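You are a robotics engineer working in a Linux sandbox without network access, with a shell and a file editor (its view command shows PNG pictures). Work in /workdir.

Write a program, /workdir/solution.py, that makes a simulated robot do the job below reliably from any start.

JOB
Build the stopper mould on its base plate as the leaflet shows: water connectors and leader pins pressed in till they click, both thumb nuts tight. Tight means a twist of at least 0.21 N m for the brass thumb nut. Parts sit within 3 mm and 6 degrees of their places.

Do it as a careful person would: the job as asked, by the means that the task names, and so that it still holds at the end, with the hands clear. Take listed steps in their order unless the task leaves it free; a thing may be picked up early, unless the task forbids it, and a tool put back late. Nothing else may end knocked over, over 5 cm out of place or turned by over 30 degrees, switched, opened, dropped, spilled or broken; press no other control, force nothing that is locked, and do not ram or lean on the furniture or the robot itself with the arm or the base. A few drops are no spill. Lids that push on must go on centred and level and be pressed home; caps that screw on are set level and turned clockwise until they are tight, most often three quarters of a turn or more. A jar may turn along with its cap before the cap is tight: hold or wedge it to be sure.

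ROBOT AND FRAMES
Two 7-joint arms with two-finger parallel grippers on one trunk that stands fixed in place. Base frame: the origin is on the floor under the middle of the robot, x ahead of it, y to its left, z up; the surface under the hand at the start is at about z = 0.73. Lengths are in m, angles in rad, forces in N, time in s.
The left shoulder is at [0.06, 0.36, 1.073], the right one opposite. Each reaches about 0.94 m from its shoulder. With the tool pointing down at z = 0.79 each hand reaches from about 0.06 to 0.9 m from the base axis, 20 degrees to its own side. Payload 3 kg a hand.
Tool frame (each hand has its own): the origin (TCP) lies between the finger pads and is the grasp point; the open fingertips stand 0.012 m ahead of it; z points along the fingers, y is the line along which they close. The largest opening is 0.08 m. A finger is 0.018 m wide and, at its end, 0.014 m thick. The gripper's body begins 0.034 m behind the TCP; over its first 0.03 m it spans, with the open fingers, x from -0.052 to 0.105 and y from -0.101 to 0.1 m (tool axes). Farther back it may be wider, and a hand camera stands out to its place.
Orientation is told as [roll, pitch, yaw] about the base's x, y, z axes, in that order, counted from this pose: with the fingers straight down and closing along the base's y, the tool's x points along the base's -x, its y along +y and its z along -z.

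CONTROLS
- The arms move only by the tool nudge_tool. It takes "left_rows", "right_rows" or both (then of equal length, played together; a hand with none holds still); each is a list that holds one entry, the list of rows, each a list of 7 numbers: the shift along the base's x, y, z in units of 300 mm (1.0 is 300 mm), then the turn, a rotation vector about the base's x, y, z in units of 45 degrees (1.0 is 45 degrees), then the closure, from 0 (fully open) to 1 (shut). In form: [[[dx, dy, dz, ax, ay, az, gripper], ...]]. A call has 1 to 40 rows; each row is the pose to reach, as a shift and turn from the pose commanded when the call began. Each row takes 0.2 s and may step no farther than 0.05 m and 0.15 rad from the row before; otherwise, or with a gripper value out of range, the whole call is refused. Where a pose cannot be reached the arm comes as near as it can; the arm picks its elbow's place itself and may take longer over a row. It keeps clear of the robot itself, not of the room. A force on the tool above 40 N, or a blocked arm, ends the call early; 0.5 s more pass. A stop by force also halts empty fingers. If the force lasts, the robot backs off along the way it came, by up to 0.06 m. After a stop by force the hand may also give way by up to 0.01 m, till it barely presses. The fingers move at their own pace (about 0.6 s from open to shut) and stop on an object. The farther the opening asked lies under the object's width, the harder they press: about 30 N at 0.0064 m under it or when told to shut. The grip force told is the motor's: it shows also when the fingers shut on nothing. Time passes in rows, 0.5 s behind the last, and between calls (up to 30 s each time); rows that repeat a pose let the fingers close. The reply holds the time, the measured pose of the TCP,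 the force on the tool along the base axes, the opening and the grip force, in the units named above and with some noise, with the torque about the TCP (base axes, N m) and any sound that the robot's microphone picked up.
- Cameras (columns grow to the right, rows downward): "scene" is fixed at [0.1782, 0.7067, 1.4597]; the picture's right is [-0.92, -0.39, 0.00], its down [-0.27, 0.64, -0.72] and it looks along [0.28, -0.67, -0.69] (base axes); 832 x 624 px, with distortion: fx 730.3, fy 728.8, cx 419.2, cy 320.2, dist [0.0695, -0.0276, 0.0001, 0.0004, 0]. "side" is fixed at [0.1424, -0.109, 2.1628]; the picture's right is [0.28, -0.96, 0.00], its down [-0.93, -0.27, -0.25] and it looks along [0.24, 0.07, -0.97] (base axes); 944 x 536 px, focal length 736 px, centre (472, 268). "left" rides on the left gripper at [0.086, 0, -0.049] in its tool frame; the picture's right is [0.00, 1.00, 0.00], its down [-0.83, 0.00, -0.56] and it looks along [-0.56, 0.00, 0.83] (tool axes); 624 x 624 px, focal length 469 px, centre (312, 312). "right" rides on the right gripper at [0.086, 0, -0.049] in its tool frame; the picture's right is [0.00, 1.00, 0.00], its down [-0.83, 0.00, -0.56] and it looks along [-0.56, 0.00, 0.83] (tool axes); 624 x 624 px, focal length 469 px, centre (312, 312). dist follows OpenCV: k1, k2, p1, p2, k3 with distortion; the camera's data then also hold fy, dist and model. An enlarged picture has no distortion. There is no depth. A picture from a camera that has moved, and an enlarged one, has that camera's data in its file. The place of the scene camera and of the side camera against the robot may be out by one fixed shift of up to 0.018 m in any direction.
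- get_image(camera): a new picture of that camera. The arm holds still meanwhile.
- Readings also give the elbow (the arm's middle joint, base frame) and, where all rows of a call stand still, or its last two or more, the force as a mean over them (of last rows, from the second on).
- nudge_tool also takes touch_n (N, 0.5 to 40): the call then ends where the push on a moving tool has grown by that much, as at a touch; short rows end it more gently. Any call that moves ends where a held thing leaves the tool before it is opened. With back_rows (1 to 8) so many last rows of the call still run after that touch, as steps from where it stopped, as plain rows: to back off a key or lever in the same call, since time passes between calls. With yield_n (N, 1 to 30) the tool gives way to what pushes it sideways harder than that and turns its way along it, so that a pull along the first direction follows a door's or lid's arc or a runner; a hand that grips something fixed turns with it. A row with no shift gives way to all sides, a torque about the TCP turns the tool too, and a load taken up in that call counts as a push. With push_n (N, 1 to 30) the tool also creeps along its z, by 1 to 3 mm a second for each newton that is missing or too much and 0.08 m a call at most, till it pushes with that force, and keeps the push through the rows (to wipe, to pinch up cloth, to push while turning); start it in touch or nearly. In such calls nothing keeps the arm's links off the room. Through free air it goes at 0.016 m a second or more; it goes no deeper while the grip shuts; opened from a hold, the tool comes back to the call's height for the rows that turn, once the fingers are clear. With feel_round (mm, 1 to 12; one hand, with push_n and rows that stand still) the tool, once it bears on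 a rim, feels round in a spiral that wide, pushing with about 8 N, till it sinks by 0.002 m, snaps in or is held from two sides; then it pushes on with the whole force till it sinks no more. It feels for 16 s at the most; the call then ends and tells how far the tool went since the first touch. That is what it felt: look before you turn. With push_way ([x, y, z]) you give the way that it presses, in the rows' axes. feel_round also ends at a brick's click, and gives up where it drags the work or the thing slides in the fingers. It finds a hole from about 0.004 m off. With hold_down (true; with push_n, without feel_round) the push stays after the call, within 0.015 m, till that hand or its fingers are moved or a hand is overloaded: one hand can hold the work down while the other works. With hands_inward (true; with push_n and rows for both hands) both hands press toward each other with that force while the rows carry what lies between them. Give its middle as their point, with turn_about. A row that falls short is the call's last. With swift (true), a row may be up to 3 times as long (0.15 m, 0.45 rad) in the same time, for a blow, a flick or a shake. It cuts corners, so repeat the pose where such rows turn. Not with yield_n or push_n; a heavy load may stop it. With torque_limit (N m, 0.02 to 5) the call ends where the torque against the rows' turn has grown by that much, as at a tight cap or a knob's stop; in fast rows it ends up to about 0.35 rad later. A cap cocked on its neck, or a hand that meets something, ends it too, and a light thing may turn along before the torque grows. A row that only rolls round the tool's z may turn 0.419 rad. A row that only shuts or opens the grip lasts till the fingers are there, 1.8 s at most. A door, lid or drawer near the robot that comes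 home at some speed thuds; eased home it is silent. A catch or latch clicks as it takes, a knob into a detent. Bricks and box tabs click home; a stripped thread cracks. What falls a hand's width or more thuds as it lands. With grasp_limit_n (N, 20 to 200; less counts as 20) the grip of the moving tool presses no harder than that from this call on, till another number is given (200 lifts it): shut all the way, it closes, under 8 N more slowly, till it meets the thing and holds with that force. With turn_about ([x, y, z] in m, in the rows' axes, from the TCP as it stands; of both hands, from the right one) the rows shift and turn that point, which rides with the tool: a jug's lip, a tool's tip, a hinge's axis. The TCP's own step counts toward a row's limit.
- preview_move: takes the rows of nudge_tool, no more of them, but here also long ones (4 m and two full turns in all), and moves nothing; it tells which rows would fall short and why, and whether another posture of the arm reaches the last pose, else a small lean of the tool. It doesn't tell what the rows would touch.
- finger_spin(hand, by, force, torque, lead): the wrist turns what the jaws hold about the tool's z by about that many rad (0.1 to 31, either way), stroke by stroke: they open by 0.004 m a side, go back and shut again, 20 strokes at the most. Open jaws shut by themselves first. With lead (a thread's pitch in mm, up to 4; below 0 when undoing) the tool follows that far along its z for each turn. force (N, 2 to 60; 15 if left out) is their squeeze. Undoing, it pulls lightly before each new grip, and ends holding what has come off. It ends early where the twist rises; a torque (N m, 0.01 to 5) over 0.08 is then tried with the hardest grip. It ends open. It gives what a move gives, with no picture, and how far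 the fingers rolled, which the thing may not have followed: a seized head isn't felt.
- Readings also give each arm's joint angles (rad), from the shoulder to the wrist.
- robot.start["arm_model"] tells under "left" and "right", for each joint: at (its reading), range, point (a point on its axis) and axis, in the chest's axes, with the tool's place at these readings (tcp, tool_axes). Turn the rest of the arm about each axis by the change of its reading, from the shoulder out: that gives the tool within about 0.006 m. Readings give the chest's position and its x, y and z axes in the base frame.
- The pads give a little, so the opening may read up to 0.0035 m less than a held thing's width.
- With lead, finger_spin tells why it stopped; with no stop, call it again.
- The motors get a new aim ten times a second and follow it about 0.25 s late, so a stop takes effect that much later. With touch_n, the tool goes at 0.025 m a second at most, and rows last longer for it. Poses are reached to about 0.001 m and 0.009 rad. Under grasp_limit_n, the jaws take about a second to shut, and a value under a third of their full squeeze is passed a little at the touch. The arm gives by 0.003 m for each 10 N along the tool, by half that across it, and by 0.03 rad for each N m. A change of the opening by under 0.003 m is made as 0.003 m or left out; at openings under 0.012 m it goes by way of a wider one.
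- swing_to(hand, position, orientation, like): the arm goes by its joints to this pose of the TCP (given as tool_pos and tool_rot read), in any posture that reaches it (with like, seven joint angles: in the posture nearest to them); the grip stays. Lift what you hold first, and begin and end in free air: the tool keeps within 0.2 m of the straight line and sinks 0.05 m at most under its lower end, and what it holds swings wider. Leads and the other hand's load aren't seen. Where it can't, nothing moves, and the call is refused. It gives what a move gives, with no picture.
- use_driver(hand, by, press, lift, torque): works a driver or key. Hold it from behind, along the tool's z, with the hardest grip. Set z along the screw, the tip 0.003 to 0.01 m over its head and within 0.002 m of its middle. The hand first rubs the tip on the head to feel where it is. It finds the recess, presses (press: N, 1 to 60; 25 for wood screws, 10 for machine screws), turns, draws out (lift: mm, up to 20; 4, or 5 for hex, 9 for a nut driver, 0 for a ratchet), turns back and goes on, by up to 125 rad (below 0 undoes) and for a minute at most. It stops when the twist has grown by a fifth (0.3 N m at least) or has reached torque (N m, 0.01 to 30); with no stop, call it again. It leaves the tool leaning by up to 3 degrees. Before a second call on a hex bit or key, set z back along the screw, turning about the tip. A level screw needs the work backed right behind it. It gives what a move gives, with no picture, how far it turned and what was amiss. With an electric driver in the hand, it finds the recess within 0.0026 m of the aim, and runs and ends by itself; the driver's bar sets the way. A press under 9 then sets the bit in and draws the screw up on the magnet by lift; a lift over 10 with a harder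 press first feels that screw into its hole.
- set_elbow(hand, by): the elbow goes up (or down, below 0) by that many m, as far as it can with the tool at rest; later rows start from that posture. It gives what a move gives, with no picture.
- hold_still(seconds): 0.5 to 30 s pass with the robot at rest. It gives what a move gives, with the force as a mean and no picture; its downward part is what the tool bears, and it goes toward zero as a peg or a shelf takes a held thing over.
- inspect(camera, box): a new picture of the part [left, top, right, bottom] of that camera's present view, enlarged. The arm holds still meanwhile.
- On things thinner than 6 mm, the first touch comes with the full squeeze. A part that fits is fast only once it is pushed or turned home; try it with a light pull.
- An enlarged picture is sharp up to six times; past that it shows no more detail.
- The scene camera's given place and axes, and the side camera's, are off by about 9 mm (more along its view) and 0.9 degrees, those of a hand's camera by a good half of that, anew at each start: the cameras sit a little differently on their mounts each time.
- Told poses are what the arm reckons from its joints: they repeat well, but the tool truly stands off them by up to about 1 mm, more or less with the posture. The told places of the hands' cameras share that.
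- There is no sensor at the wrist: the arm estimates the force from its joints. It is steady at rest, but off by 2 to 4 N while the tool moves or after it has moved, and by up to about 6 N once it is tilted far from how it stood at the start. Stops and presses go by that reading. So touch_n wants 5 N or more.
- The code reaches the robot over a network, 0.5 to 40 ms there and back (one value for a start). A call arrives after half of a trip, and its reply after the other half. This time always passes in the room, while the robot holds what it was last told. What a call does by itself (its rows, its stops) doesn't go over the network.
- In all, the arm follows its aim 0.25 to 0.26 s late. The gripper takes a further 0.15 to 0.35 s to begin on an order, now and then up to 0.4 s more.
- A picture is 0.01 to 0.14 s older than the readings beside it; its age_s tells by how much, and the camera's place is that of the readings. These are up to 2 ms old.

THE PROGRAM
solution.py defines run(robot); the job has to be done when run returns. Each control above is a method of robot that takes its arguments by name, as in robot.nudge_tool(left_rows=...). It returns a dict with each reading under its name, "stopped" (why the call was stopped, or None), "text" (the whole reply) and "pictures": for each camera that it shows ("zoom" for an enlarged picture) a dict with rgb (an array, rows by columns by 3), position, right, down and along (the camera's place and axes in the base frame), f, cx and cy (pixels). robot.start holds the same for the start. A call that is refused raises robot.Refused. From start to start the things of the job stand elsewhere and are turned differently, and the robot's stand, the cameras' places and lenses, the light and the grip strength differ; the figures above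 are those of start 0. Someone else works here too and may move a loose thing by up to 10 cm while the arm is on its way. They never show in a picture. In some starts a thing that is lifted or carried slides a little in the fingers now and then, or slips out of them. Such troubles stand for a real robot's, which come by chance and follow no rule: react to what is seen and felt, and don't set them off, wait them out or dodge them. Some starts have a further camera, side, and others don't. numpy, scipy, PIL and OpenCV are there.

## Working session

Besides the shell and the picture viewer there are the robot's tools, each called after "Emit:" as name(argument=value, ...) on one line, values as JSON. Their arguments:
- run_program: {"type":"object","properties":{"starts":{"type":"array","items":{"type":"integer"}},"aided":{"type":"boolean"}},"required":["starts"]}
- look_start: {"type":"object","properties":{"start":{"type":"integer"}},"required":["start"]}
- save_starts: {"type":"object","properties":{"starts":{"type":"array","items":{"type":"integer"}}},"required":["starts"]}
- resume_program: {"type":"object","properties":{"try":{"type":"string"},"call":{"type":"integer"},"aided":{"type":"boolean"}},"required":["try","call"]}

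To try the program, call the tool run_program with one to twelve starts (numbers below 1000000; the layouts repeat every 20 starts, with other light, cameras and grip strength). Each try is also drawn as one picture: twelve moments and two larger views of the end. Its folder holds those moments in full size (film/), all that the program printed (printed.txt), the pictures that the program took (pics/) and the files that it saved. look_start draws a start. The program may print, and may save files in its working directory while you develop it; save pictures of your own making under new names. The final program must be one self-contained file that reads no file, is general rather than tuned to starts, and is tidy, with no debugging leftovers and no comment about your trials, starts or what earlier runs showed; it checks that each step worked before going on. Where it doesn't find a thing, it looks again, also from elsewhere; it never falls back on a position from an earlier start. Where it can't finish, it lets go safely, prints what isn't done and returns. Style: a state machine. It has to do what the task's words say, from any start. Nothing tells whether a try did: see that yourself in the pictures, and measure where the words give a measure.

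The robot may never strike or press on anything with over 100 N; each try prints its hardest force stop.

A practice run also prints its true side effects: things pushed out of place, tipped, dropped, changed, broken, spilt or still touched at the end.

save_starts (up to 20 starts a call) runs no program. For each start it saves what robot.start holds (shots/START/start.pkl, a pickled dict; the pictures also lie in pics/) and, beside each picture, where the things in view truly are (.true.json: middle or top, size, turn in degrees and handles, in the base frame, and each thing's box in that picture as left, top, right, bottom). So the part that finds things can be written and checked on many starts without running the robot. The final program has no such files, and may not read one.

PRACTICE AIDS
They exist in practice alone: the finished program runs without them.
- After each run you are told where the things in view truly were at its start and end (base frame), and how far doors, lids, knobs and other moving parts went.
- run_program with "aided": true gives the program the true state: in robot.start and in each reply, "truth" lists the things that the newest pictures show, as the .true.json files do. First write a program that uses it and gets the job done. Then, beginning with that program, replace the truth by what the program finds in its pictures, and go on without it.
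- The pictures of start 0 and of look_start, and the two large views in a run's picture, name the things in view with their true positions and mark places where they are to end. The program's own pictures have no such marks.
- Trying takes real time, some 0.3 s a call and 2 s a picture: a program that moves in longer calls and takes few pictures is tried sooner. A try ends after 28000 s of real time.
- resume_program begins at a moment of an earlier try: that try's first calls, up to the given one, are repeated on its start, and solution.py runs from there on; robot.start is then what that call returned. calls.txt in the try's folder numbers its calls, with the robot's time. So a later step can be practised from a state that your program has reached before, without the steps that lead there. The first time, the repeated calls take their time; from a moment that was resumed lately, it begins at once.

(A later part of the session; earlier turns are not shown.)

Emit:
run_program(starts=[1,3,4,5,6,9,11,13,14,15,17,18], aided=true)

```text
start 1: the program ran to its end; ended at 1805 s after 815 calls; force stops 0; side effects: none; picture: runs/033_start1/film.png
truly, at the start (base frame, m): black ejector plate middle [0.255, 0.207, 0.737], turned 71.0 degrees; red retainer plate middle [0.354, 0.262, 0.735], turned -91.0 degrees; silver core plate middle [0.46, 0.313, 0.739], turned -106.0 degrees; blue clamp plate middle [0.58, 0.425, 0.735], turned 86.0 degrees; ejector pin middle [0.54, -0.117, 0.779], turned -90.0 degrees; copper core middle [0.231, -0.339, 0.747], turned 76.0 degrees; ejector pin middle [0.54, -0.162, 0.779], turned -90.0 degrees; copper core middle [0.304, -0.227, 0.747], turned -152.0 degrees; ejector pin middle [0.54, -0.207,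 0.779], turned -90.0 degrees; copper core middle [0.346, -0.145, 0.747], turned 137.0 degrees; yellow return spring middle [0.559, 0.166, 0.742], turned -134.0 degrees; green riser block middle [0.423, 0.503, 0.755], turned -124.0 degrees; yellow return spring middle [0.59, -0.115, 0.742], turned 113.0 degrees; green riser block middle [0.309, 0.467, 0.755], turned 119.0 degrees; black leader pin middle [0.388, -0.232, 0.738], turned 117.0 degrees; brass thumb nut middle [0.252, -0.144, 0.744], turned 103.0 degrees
truly, at the end (base frame, m): black ejector plate middle [0.41, 0.06, 0.753], turned 90.0 degrees; red retainer plate middle [0.41, 0.06, 0.765], turned -90.0 degrees; silver core plate middle [0.41, 0.06, 0.805], turned -90.0 degrees; blue clamp plate middle [0.41, 0.06, 0.819], turned 90.0 degrees; ejector pin middle [0.41, 0.06, 0.798], turned -71.0 degrees; copper core middle [0.41, 0.034, 0.825], turned 2.0 degrees; ejector pin middle [0.41, 0.086, 0.798], turned -52.0 degrees; copper core middle [0.41, 0.086, 0.825], turned -66.0 degrees; ejector pin middle [0.41, 0.034, 0.798], turned -71.0 degrees; copper core middle [0.41, 0.06, 0.825], turned 149.0 degrees; yellow return spring middle [0.41, 0.01, 0.783], turned 175.0 degrees; green riser block middle [0.41, 0.146, 0.771], turned 90.0 degrees; yellow return spring middle [0.41, 0.11, 0.783], turned -177.0 degrees; green riser block middle [0.41, -0.026, 0.771], turned -90.0 degrees; black leader pin middle [0.41, 0.11, 0.821], turned 112.0 degrees; brass thumb nut middle [0.41, 0.146, 0.838], turned 133.0 degrees
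#77 the right arm could not swing (it found no way there; nothing moved)
#124 take: DROP blue connector at [-54.8  -17.71 196.64]
#210 take: the left arm could not swing (it found no way there; nothing moved)
#301 take: DROP ejector pin at [ 130.7  -221.11  101.24]
#425 take: DROP riser block at [-58.5  243.69 241.34]
#537 take: DROP leader pin at [ 91.4  -81.61  30.54]
#632 take: DROP copper core at [  -1.5  -175.71  212.14]
#719 take: DROP blue clamp plate at [170.4  364.49  28.54]
#815 The mould is built.

start 3: the program ran to its end; ended at 1794 s after 1121 calls; force stops 0; side effects: md riser0 on the floor; picture: runs/033_start3/film.png
truly, at the start (base frame, m): black ejector plate middle [0.384, 0.329, 0.737], turned -92.0 degrees; red retainer plate middle [0.481, 0.297, 0.735], turned 105.0 degrees; silver core plate middle [0.576, 0.347, 0.739], turned -86.0 degrees; blue clamp plate middle [0.736, 0.406, 0.735], turned -93.0 degrees; ejector pin middle [0.64, -0.117, 0.779], turned -90.0 degrees; copper core middle [0.402, -0.049, 0.747], turned -162.0 degrees; ejector pin middle [0.64, -0.162, 0.779], turned -90.0 degrees; copper core middle [0.678, -0.232, 0.747], turned 46.0 degrees; ejector pin middle [0.64, -0.207, 0.779], turned -90.0 degrees; copper core middle [0.413, -0.124, 0.747], turned -166.0 degrees; yellow return spring middle [0.617, 0.165, 0.742], turned 94.0 degrees; green riser block middle [0.445, 0.456, 0.755], turned -108.0 degrees; yellow return spring middle [0.379, 0.004, 0.742], turned -170.0 degrees; green riser block middle [0.374, 0.127, 0.755], turned 6.0 degrees; black leader pin middle [0.362, -0.342, 0.738], turned -175.0 degrees; brass thumb nut middle [0.662, 0.065, 0.744], turned -167.0 degrees
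truly, at the end (base frame, m): black ejector plate middle [0.51, 0.06, 0.753], turned -90.0 degrees; red retainer plate middle [0.51, 0.06, 0.765], turned 90.0 degrees; silver core plate middle [0.576, 0.347, 0.739], turned -86.0 degrees; blue clamp plate middle [0.736, 0.406, 0.735], turned -93.0 degrees; ejector pin middle [0.51, 0.06, 0.798], turned -70.0 degrees; copper core middle [0.402, -0.049, 0.747], turned -162.0 degrees; ejector pin middle [0.51, 0.086, 0.798], turned -70.0 degrees; copper core middle [0.678, -0.232, 0.747], turned 46.0 degrees; ejector pin middle [0.51, 0.034, 0.798], turned -71.0 degrees; copper core middle [0.413, -0.124, 0.747], turned -166.0 degrees; yellow return spring middle [0.511, 0.11, 0.783], turned 37.0 degrees; green riser block middle [0.203, -0.202, 0.02], turned -78.0 degrees; yellow return spring middle [0.511, 0.01, 0.783], turned 178.0 degrees; green riser block middle [0.51, 0.146, 0.771], turned 90.0 degrees; black leader pin middle [0.362, -0.342, 0.738], turned -175.0 degrees; brass thumb nut middle [0.662, 0.065, 0.744], turned -167.0 degrees
#156 take: DROP red connector at [ -1.76 -43.39 195.85]
#387 take: DROP riser block at [-12.76   6.11 232.55]
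#438 take: DROP riser block at [ -7.66  46.91 232.45]
#544 choose: no riser block is to be seen
#641 choose: no riser block is to be seen
#737 choose: no riser block is to be seen
#827 choose: no riser block is to be seen
#924 choose: no riser block is to be seen
#1022 choose: no riser block is to be seen
#1120 choose: no riser block is to be seen
#1121 Not done: riser block, silver core plate, leader pin, leader pin, copper core, copper core, copper core, blue clamp plate, thumb nut, thumb nut

start 4: the program ran to its end; ended at 2026 s after 887 calls; force stops 0; side effects: none; picture: runs/033_start4/film.png
truly, at the start (base frame, m): black ejector plate middle [0.311, 0.232, 0.737], turned 84.0 degrees; red retainer plate middle [0.41, 0.332, 0.735], turned -90.0 degrees; silver core plate middle [0.495, 0.363, 0.739], turned -87.0 degrees; blue clamp plate middle [0.594, 0.316, 0.735], turned 98.0 degrees; ejector pin middle [0.59, -0.067, 0.779], turned -90.0 degrees; copper core middle [0.451, -0.115, 0.747], turned -13.0 degrees; ejector pin middle [0.59, -0.112, 0.779], turned -90.0 degrees; copper core middle [0.449, -0.059, 0.747], turned -80.0 degrees; ejector pin middle [0.59, -0.157, 0.779], turned -90.0 degrees; copper core middle [0.396, -0.17, 0.747], turned 33.0 degrees; yellow return spring middle [0.285, 0.046, 0.742], turned 127.0 degrees; green riser block middle [0.336, 0.413, 0.755], turned 18.0 degrees; yellow return spring middle [0.29, -0.255, 0.742], turned 107.0 degrees; green riser block middle [0.44, 0.528, 0.755], turned -123.0 degrees; black leader pin middle [0.361, -0.118, 0.738], turned 20.0 degrees; brass thumb nut middle [0.397, -0.267, 0.744], turned -2.0 degrees
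truly, at the end (base frame, m): black ejector plate middle [0.46, 0.11, 0.753], turned 90.0 degrees; red retainer plate middle [0.46, 0.11, 0.765], turned -90.0 degrees; silver core plate middle [0.46, 0.11, 0.805], turned -90.0 degrees; blue clamp plate middle [0.46, 0.111, 0.819], turned 90.0 degrees; ejector pin middle [0.46, 0.136, 0.798], turned -51.0 degrees; copper core middle [0.46, 0.11, 0.825], turned 41.0 degrees; ejector pin middle [0.46, 0.11, 0.798], turned -71.0 degrees; copper core middle [0.46, 0.084, 0.825], turned -50.0 degrees; ejector pin middle [0.46, 0.084, 0.798], turned -71.0 degrees; copper core middle [0.46, 0.136, 0.825], turned 63.0 degrees; yellow return spring middle [0.46, 0.159, 0.783], turned 118.0 degrees; green riser block middle [0.46, 0.024, 0.771], turned -90.0 degrees; yellow return spring middle [0.46, 0.06, 0.783], turned 91.0 degrees; green riser block middle [0.46, 0.195, 0.771], turned -91.0 degrees; black leader pin middle [0.46, 0.16, 0.821], turned -71.0 degrees; brass thumb nut middle [0.46, 0.196, 0.838], turned 23.0 degrees
#158 take: DROP red connector at [ 50.76  -8.19 227.85]
#320 take: DROP return spring at [ -0.14 -20.49 210.05]
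#406 take: DROP return spring at [ -0.34 -65.49 210.15]
#487 take: DROP riser block at [-88.84 247.91 245.35]
#536 take: DROP silver core plate at [  6.56  45.51 219.05]
#770 take: DROP copper core at [ -11.64 -167.59   44.15]
#887 The mould is built.

start 5: the program ran to its end; ended at 1369 s after 857 calls; force stops 0; side effects: none; picture: runs/033_start5/film.png
truly, at the start (base frame, m): black ejector plate middle [0.461, 0.254, 0.737], turned -84.0 degrees; red retainer plate middle [0.75, 0.07, 0.735], turned 38.0 degrees; silver core plate middle [0.65, 0.324, 0.739], turned -90.0 degrees; blue clamp plate middle [0.732, 0.349, 0.735], turned -88.0 degrees; ejector pin middle [0.74, -0.117, 0.779], turned -90.0 degrees; copper core middle [0.435, -0.02, 0.747], turned -144.0 degrees; ejector pin middle [0.74, -0.162, 0.779], turned -90.0 degrees; copper core middle [0.455, 0.081, 0.747], turned 71.0 degrees; ejector pin middle [0.74, -0.207, 0.779], turned -90.0 degrees; copper core middle [0.512, -0.174, 0.747], turned 79.0 degrees; yellow return spring middle [0.697, -0.069, 0.742], turned -57.0 degrees; green riser block middle [0.552, 0.529, 0.755], turned 82.0 degrees; yellow return spring middle [0.48, -0.104, 0.742], turned 48.0 degrees; green riser block middle [0.52, 0.383, 0.755], turned 16.0 degrees; black leader pin middle [0.577, -0.334, 0.738], turned 150.0 degrees; brass thumb nut middle [0.563, -0.124, 0.744], turned -122.0 degrees
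truly, at the end (base frame, m): black ejector plate middle [0.61, 0.06, 0.753], turned -90.0 degrees; red retainer plate middle [0.61, 0.06, 0.774], turned 90.0 degrees; silver core plate middle [0.65, 0.324, 0.739], turned -90.0 degrees; blue clamp plate middle [0.732, 0.349, 0.735], turned -88.0 degrees; ejector pin middle [0.558, 0.038, 0.758], turned -130.0 degrees; copper core middle [0.435, -0.02, 0.747], turned -144.0 degrees; ejector pin middle [0.61, 0.086, 0.798], turned -69.0 degrees; copper core middle [0.437, 0.075, 0.747], turned 66.0 degrees; ejector pin middle [0.61, 0.06, 0.798], turned -48.0 degrees; copper core middle [0.512, -0.174, 0.747], turned 79.0 degrees; yellow return spring middle [0.705, -0.093, 0.742], turned 20.0 degrees; green riser block middle [0.552, 0.529, 0.755], turned 82.0 degrees; yellow return spring middle [0.48, -0.104, 0.742], turned 48.0 degrees; green riser block middle [0.52, 0.383, 0.755], turned 16.0 degrees; black leader pin middle [0.577, -0.334, 0.738], turned 150.0 degrees; brass thumb nut middle [0.563, -0.124, 0.744], turned -122.0 degrees
#154 take: DROP red connector at [ 30.5  -34.54 229.6 ]
#249 take: the left hand does not hold the black ejector plate as it should
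#284 take: DROP black ejector plate at [-86.1   59.56 221.7 ]
#377 take: DROP ejector pin at [ -4.     5.66 264.5 ]
#429 take: DROP red retainer plate at [  0.5   -0.24 207.9 ]
#528 check: the red retainer plate is not home, at 20 mm
#632 choose: no red retainer plate is to be seen
#712 choose: no red retainer plate is to be seen
#777 choose: no red retainer plate is to be seen
#856 choose: no red retainer plate is to be seen
#857 Not done: red retainer plate, return spring, return spring, riser block, riser block, silver core plate, leader pin, leader pin, copper core, copper c

start 6: the program ran to its end; ended at 1918 s after 1166 calls; force stops 0; side effects: none; picture: runs/033_start6/film.png
truly, at the start (base frame, m): black ejector plate middle [0.416, 0.281, 0.737], turned -94.0 degrees; red retainer plate middle [0.51, 0.23, 0.735], turned -91.0 degrees; silver core plate middle [0.588, 0.271, 0.739], turned -88.0 degrees; blue clamp plate middle [0.777, 0.353, 0.735], turned 153.0 degrees; ejector pin middle [0.69, -0.167, 0.779], turned -90.0 degrees; copper core middle [0.442, -0.057, 0.747], turned -145.0 degrees; ejector pin middle [0.69, -0.212, 0.779], turned -90.0 degrees; copper core middle [0.649, -0.436, 0.747], turned 158.0 degrees; ejector pin middle [0.69, -0.257, 0.779], turned -90.0 degrees; copper core middle [0.728, 0.024, 0.747], turned -17.0 degrees; yellow return spring middle [0.656, -0.048, 0.742], turned -97.0 degrees; green riser block middle [0.43, 0.059, 0.755], turned -137.0 degrees; yellow return spring middle [0.454, -0.346, 0.742], turned -72.0 degrees; green riser block middle [0.42, 0.416, 0.755], turned -63.0 degrees; black leader pin middle [0.762, -0.247, 0.738], turned 114.0 degrees; brass thumb nut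 middle [0.456, -0.157, 0.744], turned -47.0 degrees
truly, at the end (base frame, m): black ejector plate middle [0.56, 0.01, 0.753], turned -90.0 degrees; red retainer plate middle [0.56, 0.01, 0.765], turned -90.0 degrees; silver core plate middle [0.588, 0.271, 0.739], turned -88.0 degrees; blue clamp plate middle [0.777, 0.353, 0.735], turned 153.0 degrees; ejector pin middle [0.56, 0.036, 0.798], turned 165.0 degrees; copper core middle [0.442, -0.057, 0.747], turned -145.0 degrees; ejector pin middle [0.56, 0.01, 0.798], turned -50.0 degrees; copper core middle [0.649, -0.436, 0.747], turned 158.0 degrees; ejector pin middle [0.56, -0.016, 0.798], turned -102.0 degrees; copper core middle [0.728, 0.024, 0.747], turned -17.0 degrees; yellow return spring middle [0.56, 0.06, 0.783], turned -146.0 degrees; green riser block middle [0.516, -0.264, 0.755], turned 175.0 degrees; yellow return spring middle [0.56, -0.04, 0.783], turned -17.0 degrees; green riser block middle [0.56, 0.096, 0.771], turned -90.0 degrees; black leader pin middle [0.762, -0.247, 0.738], turned 114.0 degrees; brass thumb nut middle [0.456, -0.157, 0.744], turned -47.0 degrees
#246 check: the ejector pin is not at its place
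#423 insert: the ejector pin does not go in
#478 insert: the ejector pin does not go in
#510 insert: the ejector pin does not go in
#514 set_aside: the right hand was held up (stopped in row 5 (right hand): the held thing left the tool; the commanded pose is now the measured one)
#903 take: the right hand was held up (stopped in row 6 (right hand): the held thing left the tool; the commanded pose is now the measured one)
#956 take: DROP riser block at [-33.05  12.92 232.25]
#1014 hand_over: the riser block is not to be made out between the fingers
#1064 insert: the riser block does not go in
#1065 set_aside: there is no room to set the riser block down
#1097 insert: the riser block does not go in
#1098 set_aside: there is no room to set the riser block down
#1130 insert: the riser block does not go in
#1131 set_aside: there is no room to set the riser block down
#1163 insert: the riser block does not go in
#1166 Not done: riser block, silver core plate, leader pin, leader pin, copper core, copper core, copper core, blue clamp plate, thumb nut, thumb nut

start 9: the program ran to its end; ended at 2305 s after 1489 calls; force stops 1, the hardest at 58 N; side effects: none; picture: runs/033_start9/film.png
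truly, at the start (base frame, m): black ejector plate middle [0.738, 0.522, 0.737], turned -165.0 degrees; red retainer plate middle [0.443, 0.418, 0.735], turned -123.0 degrees; silver core plate middle [0.595, 0.422, 0.739], turned -89.0 degrees; blue clamp plate middle [0.69, 0.307, 0.735], turned -103.0 degrees; ejector pin middle [0.69, -0.017, 0.779], turned -90.0 degrees; copper core middle [0.438, 0.017, 0.747], turned 91.0 degrees; ejector pin middle [0.69, -0.062, 0.779], turned -90.0 degrees; copper core middle [0.549, -0.252, 0.747], turned 91.0 degrees; ejector pin middle [0.69, -0.107, 0.779], turned -90.0 degrees; copper core middle [0.518, -0.096, 0.747], turned 104.0 degrees; yellow return spring middle [0.661, 0.07, 0.742], turned 124.0 degrees; green riser block middle [0.411, 0.566, 0.755], turned 150.0 degrees; yellow return spring middle [0.387, 0.161, 0.742], turned -7.0 degrees; green riser block middle [0.545, 0.603, 0.755], turned -36.0 degrees; black leader pin middle [0.509, -0.198, 0.738], turned -6.0 degrees; brass thumb nut middle [0.486, -0.151, 0.744], turned -116.0 degrees
truly, at the end (base frame, m): black ejector plate middle [0.56, 0.16, 0.753], turned 90.0 degrees; red retainer plate middle [0.443, 0.418, 0.735], turned -123.0 degrees; silver core plate middle [0.595, 0.422, 0.739], turned -89.0 degrees; blue clamp plate middle [0.69, 0.307, 0.735], turned -103.0 degrees; ejector pin middle [0.56, 0.16, 0.798], turned -99.0 degrees; copper core middle [0.438, 0.017, 0.747], turned 91.0 degrees; ejector pin middle [0.633, -0.052, 0.736], turned 179.0 degrees; copper core middle [0.549, -0.252, 0.747], turned 91.0 degrees; ejector pin middle [0.559, 0.186, 0.798], turned -71.0 degrees; copper core middle [0.518, -0.096, 0.747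], turned 104.0 degrees; yellow return spring middle [0.661, 0.07, 0.742], turned 124.0 degrees; green riser block middle [0.411, 0.566, 0.755], turned 150.0 degrees; yellow return spring middle [0.387, 0.161, 0.742], turned -7.0 degrees; green riser block middle [0.545, 0.603, 0.755], turned -36.0 degrees; black leader pin middle [0.509, -0.198, 0.738], turned -6.0 degrees; brass thumb nut middle [0.486, -0.151, 0.744], turned -116.0 degrees
#179 take: the right hand was held up (stopped in row 6 (right hand): the held thing left the tool; the commanded pose is now the measured one)
#263 take: DROP black ejector plate at [178.92 363.42  32.15]
#308 take: DROP ejector pin at [-21.68  29.92 305.55]
#379 take: DROP ejector pin at [  78.12 -133.58  305.35]
#513 choose: no ejector pin is to be seen
#645 choose: no ejector pin is to be seen
#798 take: the ejector pin is not where it was
#963 take: the left hand was held up (stopped in row 3 (left hand): the force on the tool passed its limit at 58 N (the readings are from after the stop); 
#1139 take: the ejector pin is not where it was
#1299 take: the ejector pin is not where it was
#1487 take: the ejector pin is not where it was
#1489 Not done: ejector pin, red retainer plate, return spring, return spring, riser block, riser block, silver core plate, leader pin, leader pin, copper c

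start 11: the program ran to its end; ended at 3785 s after 2100 calls; force stops 0; side effects: md riser1 was dropped, not set down; md core1 was dropped, not set down; md core plate was dropped, not set down; md core0 was dropped, not set down; picture: runs/033_start11/film.png
truly, at the start (base frame, m): black ejector plate middle [0.483, 0.507, 0.737], turned 143.0 degrees; red retainer plate middle [0.407, 0.21, 0.735], turned -102.0 degrees; silver core plate middle [0.616, 0.31, 0.739], turned -101.0 degrees; blue clamp plate middle [0.716, 0.302, 0.735], turned 87.0 degrees; ejector pin middle [0.69, -0.117, 0.779], turned -90.0 degrees; copper core middle [0.559, -0.32, 0.747], turned -68.0 degrees; ejector pin middle [0.69, -0.162, 0.779], turned -90.0 degrees; copper core middle [0.416, -0.009, 0.747], turned -119.0 degrees; ejector pin middle [0.69, -0.207, 0.779], turned -90.0 degrees; copper core middle [0.68, 0.016, 0.747], turned -166.0 degrees; yellow return spring middle [0.404, 0.046, 0.742], turned -62.0 degrees; green riser block middle [0.499, 0.307, 0.755], turned 169.0 degrees; yellow return spring middle [0.388, -0.206, 0.742], turned -17.0 degrees; green riser block middle [0.399, 0.36, 0.755], turned 114.0 degrees; black leader pin middle [0.739, 0.034, 0.738], turned 62.0 degrees; brass thumb nut middle [0.5, -0.204, 0.744], turned 119.0 degrees
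truly, at the end (base frame, m): black ejector plate middle [0.56, 0.06, 0.753], turned 90.0 degrees; red retainer plate middle [0.56, 0.06, 0.765], turned -90.0 degrees; silver core plate middle [0.56, 0.059, 0.805], turned 90.0 degrees; blue clamp plate middle [0.56, 0.06, 0.819], turned 90.0 degrees; ejector pin middle [0.56, 0.086, 0.798], turned -59.0 degrees; copper core middle [0.56, 0.059, 0.825], turned -37.0 degrees; ejector pin middle [0.56, 0.034, 0.798], turned 43.0 degrees; copper core middle [0.56, 0.033, 0.825], turned 158.0 degrees; ejector pin middle [0.56, 0.06, 0.798], turned -49.0 degrees; copper core middle [0.56, 0.086, 0.825], turned -78.0 degrees; yellow return spring middle [0.559, 0.11, 0.783], turned -34.0 degrees; green riser block middle [0.56, 0.145, 0.771], turned 87.0 degrees; yellow return spring middle [0.56, 0.01, 0.783], turned 12.0 degrees; green riser block middle [0.56, -0.026, 0.771], turned 88.0 degrees; black leader pin middle [0.56, 0.009, 0.821], turned 103.0 degrees; brass thumb nut middle [0.56, 0.146, 0.838], turned 163.0 degrees
#116 take: DROP blue connector at [  3.5  -64.71 196.42]
#271 take: DROP ejector pin at [ 32.4  -55.51 262.72]
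#338 take: DROP ejector pin at [ 66.2  -90.31 264.32]
#470 insert: the ejector pin does not go in
#633 hand_over: the left hand was held up (stopped in row 4 (left hand): the held thing left the tool; the commanded pose is now the measured one)
#960 take: the ejector pin is not where it was
#1391 take: DROP riser block at [  7.2  -13.81 231.92]
#1455 take: DROP silver core plate at [ 19.9   89.79 218.32]
#1541 take: DROP leader pin at [ 36.4   10.09 238.12]
#1761 set_aside: the left arm's swing was cut short (stopped (left hand): the held thing left the tool; the commanded pose is now the measured one)
#1832 take: DROP copper core at [  -0.7  -200.01  211.72]
#1883 carry_over: the left arm's swing was cut short (stopped (left hand): the held thing left the tool; the commanded pose is now the measured one)
#1936 take: DROP copper core at [  4.1   93.39 198.32]
#2017 take: the left hand was held up (stopped in row 4 (left hand): the held thing left the tool; the commanded pose is now the measured one)
#2040 pr:0.77 lr:0.72 tn:0.95 tn:0.89
#2100 The mould is built.

start 13: the program ran to its end; ended at 2572 s after 1268 calls; force stops 0; side effects: none; picture: runs/033_start13/film.png
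truly, at the start (base frame, m): black ejector plate middle [0.403, 0.188, 0.737], turned -78.0 degrees; red retainer plate middle [0.552, 0.184, 0.735], turned 172.0 degrees; silver core plate middle [0.61, 0.363, 0.739], turned 88.0 degrees; blue clamp plate middle [0.711, 0.237, 0.735], turned -94.0 degrees; ejector pin middle [0.69, -0.167, 0.779], turned -90.0 degrees; copper core middle [0.464, -0.154, 0.747], turned 117.0 degrees; ejector pin middle [0.69, -0.212, 0.779], turned -90.0 degrees; copper core middle [0.659, -0.329, 0.747], turned 107.0 degrees; ejector pin middle [0.69, -0.257, 0.779], turned -90.0 degrees; copper core middle [0.486, -0.368, 0.747], turned -52.0 degrees; yellow return spring middle [0.558, -0.36, 0.742], turned -94.0 degrees; green riser block middle [0.404, 0.443, 0.755], turned 164.0 degrees; yellow return spring middle [0.489, -0.205, 0.742], turned 63.0 degrees; green riser block middle [0.518, 0.28, 0.755], turned 55.0 degrees; black leader pin middle [0.684, 0.02, 0.738], turned 123.0 degrees; brass thumb nut middle [0.566, -0.415, 0.744], turned -103.0 degrees
truly, at the end (base frame, m): black ejector plate middle [0.56, 0.01, 0.753], turned -90.0 degrees; red retainer plate middle [0.56, 0.01, 0.765], turned 90.0 degrees; silver core plate middle [0.56, 0.01, 0.805], turned 90.0 degrees; blue clamp plate middle [0.56, 0.01, 0.819], turned -90.0 degrees; ejector pin middle [0.56, -0.016, 0.798], turned -28.0 degrees; copper core middle [0.56, 0.037, 0.825], turned 127.0 degrees; ejector pin middle [0.56, 0.036, 0.798], turned -156.0 degrees; copper core middle [0.56, 0.01, 0.825], turned 157.0 degrees; ejector pin middle [0.56, 0.01, 0.798], turned -49.0 degrees; copper core middle [0.56, -0.016, 0.825], turned -22.0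 degrees; yellow return spring middle [0.56, -0.04, 0.783], turned 70.0 degrees; green riser block middle [0.561, 0.096, 0.771], turned 90.0 degrees; yellow return spring middle [0.56, 0.06, 0.783], turned 129.0 degrees; green riser block middle [0.56, -0.077, 0.771], turned -90.0 degrees; black leader pin middle [0.56, -0.04, 0.821], turned -53.0 degrees; brass thumb nut middle [0.56, 0.096, 0.838], turned -114.0 degrees
#196 take: DROP black ejector plate at [-54.08  61.62 221.56]
#248 take: DROP ejector pin at [  75.92 -103.78  263.56]
#295 carry_over: the right arm's swing was cut short (stopped (right hand): the held thing left the tool; the commanded pose is now the measured one)
#556 take: the ejector pin is not where it was
#629 set_aside: the left hand was held up (stopped in row 4 (left hand): the held thing left the tool; the commanded pose is now the measured one)
#679 take: DROP return spring at [  -0.48 -125.18  210.46]
#714 carry_over: the right hand was held up (stopped in row 3 (right hand): the held thing left the tool; the commanded pose is now the measured one)
#766 take: DROP return spring at [  -6.68 -252.78   38.96]
#909 take: DROP silver core plate at [  1.62   5.02 218.86]
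#1003 take: DROP leader pin at [ 79.52  26.12 272.86]
#1131 take: DROP copper core at [   0.22 -223.18  212.46]
#1268 The mould is built.

start 14: the program ran to its end; ended at 2584 s after 1716 calls; force stops 1, the hardest at 55 N; side effects: none; picture: runs/033_start14/film.png
truly, at the start (base frame, m): black ejector plate middle [0.474, 0.219, 0.737], turned -56.0 degrees; red retainer plate middle [0.466, 0.414, 0.735], turned -135.0 degrees; silver core plate middle [0.641, 0.388, 0.739], turned -102.0 degrees; blue clamp plate middle [0.675, -0.01, 0.735], turned 82.0 degrees; ejector pin middle [0.69, -0.167, 0.779], turned -90.0 degrees; copper core middle [0.46, -0.28, 0.747], turned 108.0 degrees; ejector pin middle [0.69, -0.212, 0.779], turned -90.0 degrees; copper core middle [0.72, -0.353, 0.747], turned 117.0 degrees; ejector pin middle [0.69, -0.257, 0.779], turned -90.0 degrees; copper core middle [0.555, -0.338, 0.747], turned -57.0 degrees; yellow return spring middle [0.544, -0.189, 0.742], turned 69.0 degrees; green riser block middle [0.58, 0.201, 0.755], turned 171.0 degrees; yellow return spring middle [0.41, 0.115, 0.742], turned -70.0 degrees; green riser block middle [0.689, 0.21, 0.755], turned -109.0 degrees; black leader pin middle [0.457, -0.415, 0.738], turned -148.0 degrees; brass thumb nut middle [0.437, 0.017, 0.744], turned -64.0 degrees
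truly, at the end (base frame, m): 
#116 take: DROP blue connector at [  -7.01 -236.73  196.45]
#264 take: DROP blue clamp plate at [-18.21   3.47 218.05]
#371 insert: the right hand was held up (stopped in row 1 (right hand): the force on the tool passed its limit at 55 N (the readings are from after the sto
#574 choose: no ejector pin is to be seen
#708 choose: no ejector pin is to be seen
#843 choose: no ejector pin is to be seen
#1001 take: the ejector pin is not where it was
#1159 take: the ejector pin is not where it was
#1378 take: the ejector pin is not where it was
#1535 take: the ejector pin is not where it was
#1709 take: the right hand was held up (stopped in row 6 (right hand): the held thing left the tool; the commanded pose is now the measured one)
#1716 Not done: ejector pin, red retainer plate, return spring, return spring, riser block, riser block, silver core plate, leader pin, leader pin, copper c

start 15: the program ran to its end; ended at 1128 s after 809 calls; force stops 0; side effects: md water red on the floor; picture: runs/033_start15/film.png
truly, at the start (base frame, m): black ejector plate middle [0.265, -0.034, 0.737], turned -46.0 degrees; red retainer plate middle [0.532, 0.014, 0.735], turned 111.0 degrees; silver core plate middle [0.412, 0.353, 0.739], turned 79.0 degrees; blue clamp plate middle [0.607, 0.342, 0.735], turned 20.0 degrees; ejector pin middle [0.54, -0.167, 0.779], turned -90.0 degrees; copper core middle [0.5, 0.162, 0.747], turned 124.0 degrees; ejector pin middle [0.54, -0.212, 0.779], turned -90.0 degrees; copper core middle [0.381, -0.17, 0.747], turned 61.0 degrees; ejector pin middle [0.54, -0.257, 0.779], turned -90.0 degrees; copper core middle [0.36, -0.221, 0.747], turned -137.0 degrees; yellow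 return spring middle [0.244, 0.144, 0.742], turned -139.0 degrees; green riser block middle [0.302, 0.119, 0.755], turned 169.0 degrees; yellow return spring middle [0.708, -0.209, 0.742], turned -81.0 degrees; green riser block middle [0.324, 0.415, 0.755], turned -178.0 degrees; black leader pin middle [0.574, -0.379, 0.738], turned 179.0 degrees; brass thumb nut middle [0.296, -0.181, 0.744], turned 86.0 degrees
truly, at the end (base frame, m): black ejector plate middle [0.265, -0.034, 0.737], turned -46.0 degrees; red retainer plate middle [0.532, 0.014, 0.735], turned 111.0 degrees; silver core plate middle [0.412, 0.353, 0.739], turned 79.0 degrees; blue clamp plate middle [0.607, 0.342, 0.735], turned 20.0 degrees; ejector pin middle [0.54, -0.167, 0.779], turned -90.0 degrees; copper core middle [0.5, 0.162, 0.747], turned 124.0 degrees; ejector pin middle [0.54, -0.212, 0.779], turned -90.0 degrees; copper core middle [0.381, -0.17, 0.747], turned 61.0 degrees; ejector pin middle [0.54, -0.257, 0.779], turned -90.0 degrees; copper core middle [0.36, -0.221, 0.747], turned -137.0 degrees; yellow return spring middle [0.244, 0.144, 0.742], turned -139.0 degrees; green riser block middle [0.302, 0.119, 0.755], turned 169.0 degrees; yellow return spring middle [0.708, -0.209, 0.742], turned -81.0 degrees; green riser block middle [0.324, 0.415, 0.755], turned -178.0 degrees; black leader pin middle [0.574, -0.379, 0.738], turned 179.0 degrees; brass thumb nut middle [0.296, -0.181, 0.744], turned 86.0 degrees
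#159 take: DROP red connector at [ -60.61 -345.6   202.74]
#259 choose: no red connector is to be seen
#342 choose: no red connector is to be seen
#426 choose: no red connector is to be seen
#527 choose: no red connector is to be seen
#616 choose: no red connector is to be seen
#718 choose: no red connector is to be seen
#808 choose: no red connector is to be seen
#809 Not done: red connector, black ejector plate, ejector pin, ejector pin, ejector pin, red retainer plate, return spring, return spring, riser block, ri

start 17: the program ran to its end; ended at 1734 s after 808 calls; force stops 0; side effects: none; picture: runs/033_start17/film.png
truly, at the start (base frame, m): black ejector plate middle [0.353, 0.195, 0.737], turned -70.0 degrees; red retainer plate middle [0.422, 0.41, 0.735], turned -154.0 degrees; silver core plate middle [0.489, 0.205, 0.739], turned -88.0 degrees; blue clamp plate middle [0.65, 0.291, 0.735], turned 130.0 degrees; ejector pin middle [0.59, -0.217, 0.779], turned -90.0 degrees; copper core middle [0.326, -0.153, 0.747], turned -100.0 degrees; ejector pin middle [0.59, -0.262, 0.779], turned -90.0 degrees; copper core middle [0.546, -0.056, 0.747], turned 1.0 degrees; ejector pin middle [0.59, -0.307, 0.779], turned -90.0 degrees; copper core middle [0.376, -0.196, 0.747], turned -153.0 degrees; yellow return spring middle [0.556, 0.107, 0.742], turned -142.0 degrees; green riser block middle [0.32, 0.305, 0.755], turned -90.0 degrees; yellow return spring middle [0.272, -0.063, 0.742], turned -33.0 degrees; green riser block middle [0.41, 0.305, 0.755], turned -90.0 degrees; black leader pin middle [0.323, -0.06, 0.738], turned 74.0 degrees; brass thumb nut middle [0.303, -0.21, 0.744], turned -44.0 degrees
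truly, at the end (base frame, m): black ejector plate middle [0.46, -0.04, 0.753], turned 90.0 degrees; red retainer plate middle [0.46, -0.04, 0.765], turned 90.0 degrees; silver core plate middle [0.46, -0.04, 0.805], turned -90.0 degrees; blue clamp plate middle [0.46, -0.04, 0.819], turned 90.0 degrees; ejector pin middle [0.46, -0.04, 0.798], turned -71.0 degrees; copper core middle [0.46, -0.013, 0.825], turned -70.0 degrees; ejector pin middle [0.461, -0.014, 0.798], turned -49.0 degrees; copper core middle [0.46, -0.065, 0.825], turned 90.0 degrees; ejector pin middle [0.46, -0.066, 0.798], turned -50.0 degrees; copper core middle [0.46, -0.04, 0.825], turned -144.0 degrees; yellow return spring middle [0.46, 0.01, 0.783], turned 148.0 degrees; green riser block middle [0.46, -0.126, 0.771], turned -90.0 degrees; yellow return spring middle [0.46, -0.09, 0.783], turned -4.0 degrees; green riser block middle [0.46, 0.045, 0.771], turned -90.0 degrees; black leader pin middle [0.46, 0.01, 0.821], turned -163.0 degrees; brass thumb nut middle [0.46, -0.126, 0.838], turned -90.0 degrees
#197 take: DROP black ejector plate at [-25.79  56.47 221.48]
#380 take: the right hand was held up (stopped in row 12 (right hand): the force on the tool changed by as much as was asked; the commanded pose now lies o
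#461 insert: the silver core plate does not go in
#483 take: DROP leader pin at [  -1.69 -246.53   84.38]
#663 take: DROP thumb nut at [   0.71 -103.83  211.98]
#681 pr:0.80 lr:0.78 tn:0.96
#705 pr:0.80 lr:0.78 tn:0.96 tn:0.95
#744 take: DROP thumb nut at [ -1.39 -67.93 217.58]
#768 pr:0.80 lr:0.78 tn:0.85
#808 The mould is built.

start 18: the program ran to its end; ended at 3150 s after 1961 calls; force stops 0; side effects: md leader1 on the floor; picture: runs/033_start18/film.png
truly, at the start (base frame, m): black ejector plate middle [0.419, 0.365, 0.737], turned 78.0 degrees; red retainer plate middle [0.706, 0.246, 0.735], turned -123.0 degrees; silver core plate middle [0.521, 0.418, 0.739], turned -94.0 degrees; blue clamp plate middle [0.735, 0.507, 0.735], turned -120.0 degrees; ejector pin middle [0.69, -0.017, 0.779], turned -90.0 degrees; copper core middle [0.518, -0.179, 0.747], turned -92.0 degrees; ejector pin middle [0.69, -0.062, 0.779], turned -90.0 degrees; copper core middle [0.689, -0.165, 0.747], turned -71.0 degrees; ejector pin middle [0.69, -0.107, 0.779], turned -90.0 degrees; copper core middle [0.647, 0.114, 0.747], turned -61.0 degrees; yellow return spring middle [0.424, 0.009, 0.742], turned 89.0 degrees; green riser block middle [0.416, 0.225, 0.755], turned 56.0 degrees; yellow return spring middle [0.459, -0.197, 0.742], turned 8.0 degrees; green riser block middle [0.491, 0.616, 0.755], turned -108.0 degrees; black leader pin middle [0.382, 0.08, 0.738], turned -11.0 degrees; brass thumb nut middle [0.717, 0.133, 0.744], turned -75.0 degrees
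truly, at the end (base frame, m): black ejector plate middle [0.56, 0.16, 0.753], turned -90.0 degrees; red retainer plate middle [0.56, 0.16, 0.765], turned 90.0 degrees; silver core plate middle [0.56, 0.16, 0.805], turned -90.0 degrees; blue clamp plate middle [0.735, 0.507, 0.735], turned -120.0 degrees; ejector pin middle [0.56, 0.16, 0.798], turned -89.0 degrees; copper core middle [0.518, -0.179, 0.747], turned -92.0 degrees; ejector pin middle [0.56, 0.186, 0.798], turned -70.0 degrees; copper core middle [0.689, -0.165, 0.747], turned -71.0 degrees; ejector pin middle [0.56, 0.134, 0.798], turned -143.0 degrees; copper core middle [0.647, 0.121, 0.747], turned -47.0 degrees; yellow return spring middle [0.561, 0.11, 0.783], turned 19.0 degrees; green riser block middle [0.56, 0.246, 0.771], turned 90.0 degrees; yellow return spring middle [0.56, 0.21, 0.783], turned 38.0 degrees; green riser block middle [0.56, 0.074, 0.771], turned 90.0 degrees; black leader pin middle [0.56, 0.21, 0.822], turned -67.0 degrees; brass thumb nut middle [0.717, 0.133, 0.744], turned -75.0 degrees
#121 take: DROP blue connector at [ 82.58 -47.29 229.59]
#278 take: DROP ejector pin at [ 130.48 -176.59  100.79]
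#319 take: DROP ejector pin at [ 16.58 -35.09 263.59]
#394 take: DROP ejector pin at [ 166.68 -116.29   30.39]
#457 take: the left hand was held up (stopped in row 5 (left hand): the held thing left the tool; the commanded pose is now the measured one)
#484 carry_over: the left hand was held up (stopped in row 1 (left hand): the held thing left the tool; the commanded pose is now the measured one)
#534 take: DROP return spring at [  -0.32 -114.99  210.99]
#856 carry_over: the left hand was held up (stopped in row 3 (left hand): the held thing left the tool; the commanded pose is now the measured one)
#990 the left arm could not swing (it found no way there; nothing moved)
#1108 choose: no leader pin is to be seen
#1233 choose: no leader pin is to be seen
#1351 choose: no leader pin is to be seen
#1465 choose: no leader pin is to be seen
#1567 choose: no leader pin is to be seen
#1711 choose: no leader pin is to be seen
#1822 choose: no leader pin is to be seen
#1960 choose: no leader pin is to be seen
#1961 Not done: leader pin, copper core, copper core, copper core, blue clamp plate, thumb nut, thumb nut
```

```bash
cd /workdir; cat flow.sh lg.sh; awk '/== #13[0-9][0-9] take/{f=1} f' runs/033_start11/log.txt | grep -v "exam:\|^base\|:0\.[0-9][0-9] .*:0\.\|nudge_tool.*{} " | cut -c1-190 | head -150
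```

```text
#!/bin/bash
# compact flow of a run's log
awk -F'#' -v a=${2:-0} -v b=${3:-99999} '{split($2,x," "); n=x[1]+0; if (n>0) cur=n; if (cur>=a && cur<=b) print}' /workdir/runs/$1/log.txt | grep "^==\|^  - \|exam:\|^[a-z_]*: " | python3 -c "
import sys,re
for l in sys.stdin:
    l=l.rstrip()
    if m:=re.match(r'== (#\d+) take (\d+) (.*) (\w)\w+>(\w)\w+ aside=(\w)',l): print('\n'+m[1],m[2],''.join(w[0] for w in m[3].split()),m[4]+m[5]+('A' if m[6]=='T' else ''),end='')
    elif m:=re.search(r'exam: (.*) lead (\S+) score (\S+)',l): print(' x('+''.join(w[0] for w in m[1].split()),m[2][1:],m[3][1:]+')',end='')
    elif l.startswith('  - '):
        if l.split()[2] not in ('examine','carry_over','let_go','check','recover','insert','press','hand_over'): print('',l.split()[2],end='')
    elif not re.match(r'\w+:0',l): print(' ['+l[:70]+']',end='')
print()" | grep -v "^#[0-9]* [0-9]* [a-z]* [lr][lr]\( screw\)\?$"
#!/bin/bash
# lg.sh run from to
awk -F'#' -v a=$2 -v b=$3 '{split($2,x," "); n=x[1]+0; if (n>0) cur=n; if (cur>=a && cur<=b) print}' /workdir/runs/$1/log.txt | grep -v "^base\|^  - \|press \[" | sed 's/nudge_tool //; s/{.touch_n.: /{/' | cut -c1-${4:-150}
== #1303 take 6 red retainer plate right>right aside=False
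    #1307 take: score 0.95 edges 0.95 moved [0.26 0.21 0.  ] turn 0.1
    #1309 t=2086 nudge_tool right {'touch_n': 8} z=0.7442 F=[0.1, 1.4, 2.6] w=0.0643 g=0.1  
    #1311 t=2090 nudge_tool right {'touch_n': 20} z=0.7745 F=[-0.1, 0.6, 0.6] w=0.0556 g=41.3  
  - #1311 carry_over
    #1314 t=2097 nudge_tool right {'touch_n': 8} z=0.8695 F=[0.2, 0.7, 0.2] w=0.0556 g=40.8  
  - #1314 insert
    #1315 held: near 0.85 far 0.86 [0.73 0.41] shift [-0.39  0.55 -0.23] turn 0.3
    #1317 t=2104 nudge_tool right {'touch_n': 10} z=0.8105 F=[0.5, -0.3, 0.7] w=0.0556 g=40.8  
    short -1.5
  - #1317 let_go
  - #1319 check
    #1320 check: score 0.97 shift [-0.08  0.03 -0.77] tilt 0.3 base [ 0.   -0.09 -0.16]
== #1320 take 7 return spring left>left aside=False
    #1325 take: score 0.91 edges 0.91 moved [-0.24 -0.84  0.  ] turn 0.0
    #1327 t=2122 nudge_tool left {'touch_n': 8} z=0.7574 F=[-0.7, -0.5, -0.1] w=0.0335 g=0.1  
    #1331 t=2127 nudge_tool left {'touch_n': 20} z=0.7926 F=[-1.7, 0.2, -1.9] w=0.0232 g=41.3  
  - #1333 carry_over
    #1336 t=2140 nudge_tool left {'touch_n': 8} z=0.8363 F=[-0.8, -0.8, -1.0] w=0.0232 g=41.1  
  - #1336 insert
    #1337 held: near 0.54 far 0.83 [2.14 0.06] shift [ 0.66 -0.54  0.28] turn 1.6
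    #1339 t=2145 nudge_tool left {'touch_n': 10} z=0.8114 F=[-2.4, 0.7, -0.9] w=0.0232 g=41.0  
    short -1.1
  - #1339 let_go
  - #1341 check
    #1342 check: score 0.80 shift [0.02 0.38 1.14] tilt 0.4 base [-0.08  0.13 -0.2 ]
== #1342 take 8 return spring left>left aside=False
    #1346 take: score 0.91 edges 0.91 moved [-0.27 -0.65  0.  ] turn 0.0
    #1348 t=2158 nudge_tool left {'touch_n': 8} z=0.7564 F=[-3.3, -1.3, -2.3] w=0.0332 g=0.0  
    #1352 t=2164 nudge_tool left {'touch_n': 20} z=0.7926 F=[-1.1, 0.0, -0.2] w=0.0232 g=40.7  
  - #1354 carry_over
    #1357 t=2175 nudge_tool left {'touch_n': 8} z=0.8368 F=[-0.6, -0.3, -0.6] w=0.0232 g=41.2  
  - #1357 insert
    #1358 held: near 0.76 far 0.76 [1.32 0.44] shift [ 1.09 -0.61 -0.43] turn 0.4
    #1360 t=2180 nudge_tool left {'touch_n': 10} z=0.8082 F=[-1.5, -0.3, -1.2] w=0.0232 g=40.7  
    short -1.5
  - #1360 let_go
  - #1362 check
    #1363 check: score 0.78 shift [0.06 0.02 1.55] tilt 0.3 base [-0.22  0.16 -0.24]
== #1363 take 9 riser block left>left aside=False
    #1367 take: score 0.93 edges 0.93 moved [0.54 0.3  0.  ] turn 0.1
    #1369 t=2198 nudge_tool left {'touch_n': 8} z=0.7781 F=[-2.1, 0.8, -0.2] w=0.0643 g=0.0  
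    #1371 t=2202 nudge_tool left {'touch_n': 20} z=0.8082 F=[-1.4, -1.1, -3.6] w=0.0559 g=40.2  
  - #1371 carry_over
    #1374 t=2209 nudge_tool left {'touch_n': 8} z=0.91 F=[-0.5, -0.1, -1.7] w=0.0559 g=41.0  
  - #1374 insert
    #1375 held: near 0.92 far 0.92 [0.93 0.26] shift [-0.85 -0.37 -0.05] turn 0.3
    #1377 t=2218 nudge_tool left {'touch_n': 10} z=0.815 F=[-1.4, -0.8, -3.8] w=0.0559 g=41.0  
    short -1.1
  - #1377 let_go
  - #1379 check
    #1380 check: score 0.96 shift [-0.01 -0.19 -0.6 ] tilt 0.2 base [-0.33  0.11 -0.  ]
== #1380 take 10 riser block left>left aside=False
    #1384 take: score 0.95 edges 0.95 moved [0.5  0.13 0.  ] turn 0.1
    #1386 t=2234 nudge_tool left {'touch_n': 8} z=0.7784 F=[-1.0, -1.7, 0.0] w=0.0648 g=0.0  
    #1388 t=2237 nudge_tool left {'touch_n': 20} z=0.8087 F=[-0.4, -0.7, -3.3] w=0.0559 g=41.2  
take: DROP riser block at [  7.2  -13.81 231.92]
  - #1391 recover
  - #1394 search
  - #1403 examine
== #1416 take 10 riser block right>left aside=False
    #1420 take: score 0.84 edges 0.85 moved [ 0.32 -0.08  0.  ] turn 0.0
    #1422 t=2299 nudge_tool right {'touch_n': 8} z=0.7493 F=[0.6, 0.5, 2.3] w=0.0637 g=0.0  
    #1424 t=2303 nudge_tool right {'touch_n': 20} z=0.7792 F=[0.1, -0.1, -0.2] w=0.0559 g=41.3  
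  - #1424 hand_over
    #1430 held: near 0.82 far 0.83 [1.25 0.43] shift [ 0.4  -0.45 -0.65] turn 0.5
    #1432 t=2316 nudge_tool left {'touch_n': 8} z=1.021 F=[0.4, 2.7, -5.1] w=0.068 g=0.1  
  - #1435 carry_over
    #1438 t=2328 nudge_tool left {'touch_n': 8} z=0.9096 F=[-1.9, 0.2, -0.8] w=0.0559 g=40.6  
  - #1438 insert
    #1439 held: near 0.89 far 0.90 [1.35 0.65] shift [-1.21 -0.04  0.94] turn 0.0
    #1441 t=2337 nudge_tool left {'touch_n': 10} z=0.8161 F=[-2.0, -1.0, -1.3] w=0.0559 g=40.5  
    short -0.9
  - #1441 let_go
  - #1443 check
    #1444 check: score 0.95 shift [ 0.08 -0.16 -0.6 ] tilt 1.3 base [-0.19  0.18 -0.25]
== #1444 take 11 silver core plate left>left aside=False
    #1448 take: score 0.92 edges 0.92 moved [-0.18  0.05  0.  ] turn 0.0
    #1450 t=2349 nudge_tool left {'touch_n': 8} z=0.7454 F=[0.1, 0.6, 1.4] w=0.0648 g=0.1  
    #1452 t=2353 nudge_tool left {'touch_n': 20} z=0.7749 F=[-2.3, -1.4, -6.9] w=0.0559 g=41.3  
take: DROP silver core plate at [ 19.9   89.79 218.32]
  - #1455 recover
  - #1459 search
  - #1468 examine
== #1481 take 11 silver core plate left>left aside=True
    #1485 take: score 0.96 edges 0.96 moved [-0.11  0.32  0.  ] turn 0.0
    #1487 t=2412 nudge_tool left {'touch_n': 8} z=0.7443 F=[-0.3, -0.9, 1.2] w=0.064 g=0.1  
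    #1489 t=2416 nudge_tool left {'touch_n': 20} z=0.7738 F=[-1.6, -0.5, -3.8] w=0.0556 g=41.6  
  - #1489 set_aside
    #1493 t=2427 nudge_tool left {'touch_n': 6} z=0.7442 F=[-1.0, 1.1, -1.7] w=0.0556 g=40.9  
  - #1495 search
  - #1503 examine
== #1503 take 11 silver core plate left>right aside=False
    #1506 take: score 0.92 edges 0.92 moved [-0.2  -0.01  0.  ] turn 0.0
    #1508 t=2447 nudge_tool left {'touch_n': 8} z=0.746 F=[-1.9, -0.1, 0.5] w=0.0637 g=0.0  
    #1510 t=2451 nudge_tool left {'touch_n': 20} z=0.7752 F=[-1.4, 0.4, -5.7] w=0.0559 g=40.7  
  - #1510 hand_over
    #1516 held: near 0.78 far 0.79 [1.09 0.53] shift [ 0.34  0.31 -0.94] turn 0.6
    #1518 t=2466 nudge_tool right {'touch_n': 8} z=1.0083 F=[-1.4, -0.6, 2.8] w=0.0678 g=0.0  
  - #1521 carry_over
    #1524 t=2482 nudge_tool right {'touch_n': 8} z=0.8773 F=[-0.3, -0.4, 1.7] w=0.0559 g=41.4  
  - #1524 insert
    #1525 held: near 0.69 far 0.69 [1.29 0.29] shift [-0.14  0.03  1.29] turn 0.3
    #1527 t=2490 nudge_tool right {'touch_n': 10} z=0.8128 F=[0.8, 0.4, 2.7] w=0.0559 g=40.8  
    short 0.0
  - #1527 let_go
  - #1529 check
    #1530 check: score 0.92 shift [-0.12  0.25 -0.87] tilt 0.3 base [ 0.11  0.03 -0.12]
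== #1530 take 12 leader pin right>left aside=False
    #1534 take: score 0.81 edges 0.81 moved [-0.05  0.07  0.  ] turn 0.3
    #1536 t=2503 nudge_tool right {'touch_n': 8} z=0.7459 F=[0.3, 0.1, 2.4] w=0.024 g=0.1  
    #1538 t=2506 nudge_tool right {'touch_n': 20} z=0.7757 F=[0.3, -0.1, 0.9] w=0.014 g=40.8  
take: DROP leader pin at [ 36.4   10.09 238.12]
  - #1541 recover
  - #1545 search
  - #1554 examine
  - #1580 search_wide
  - #1597 examine
  - #1624 survey
  - #1657 examine
== #1681 take 12 leader pin right>right aside=True
    #1684 take: score 0.58 edges 0.60 moved [0.27 0.29 0.  ] turn 0.5
    #1686 t=2734 nudge_tool right {'touch_n': 8} z=0.7442 F=[1.0, 1.0, 3.4] w=0.0497 g=0.0  
    #1688 t=2738 nudge_tool right {'touch_n': 20} z=0.7739 F=[1.2, 0.4, 1.8] w=0.0402 g=41.2  
  - #1688 set_aside
    #1692 t=2748 nudge_tool right {'touch_n': 6} z=0.7443 F=[2.1, 0.3, 2.8] w=0.0402 g=40.9  
  - #1694 search
  - #1702 examine
== #1714 take 12 leader pin left>right aside=False
    #1718 take: score 0.83 edges 0.82 moved [-0.8   0.07  0.  ] turn 0.3
    #1720 t=2798 nudge_tool left {'touch_n': 8} z=0.744 F=[-2.6, -0.7, 1.0] w=0.024 g=0.0  
    #1722 t=2801 nudge_tool left {'touch_n': 20} z=0.7741 F=[-0.6, 1.1, -2.6] w=0.0146 g=41.2  
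  - #1722 hand_over
    #1728 held: near 0.58 far 0.59 [1.98 0.61] shift [ 0.22  0.74 -0.12] turn 0.6
    #1730 t=2814 nudge_tool right {'touch_n': 8} z=1.018 F=[-0.2, 0.0, 2.8] w=0.0235 g=0.1  
  - #1733 carry_over
    #1736 t=2828 nudge_tool right {'touch_n': 8} z=0.8639 F=[0.7, -0.1, 3.2] w=0.0108 g=41.1  
  - #1736 insert
    #1737 held: near 0.59 far 0.60 [0.8  1.09] shift [-0.74  0.    1.26] turn 0.1
    #1739 t=2832 nudge_tool right {'touch_n': 10} z=0.8472 F=[-1.8, -0.8, 7.3] w=0.0108 g=40.9  
    short 9.0
  - #1739 press
    press [ 0.   0.  -2.3] F=[0.6 1.1 6.7]
    press [-0.1  0.1 -3. ] F=[-0.1  0.3  9.6]
    press [-0.4  0.2 -4. ] F=[-2.6  0.2 13.7]
    press [-0.5  0.1 -4.5] F=[-1.7  0.4 16.3]
    press [-0.4 -0.2 -8.9] F=[-1.   2.6 13. ]
    press [-0.3 -0.2 -8.9] F=[-2.   1.8 15.9]
    press [-0.2 -0.2 -8.9] F=[-3.8  0.  21.5]
  - #1747 let_go
```

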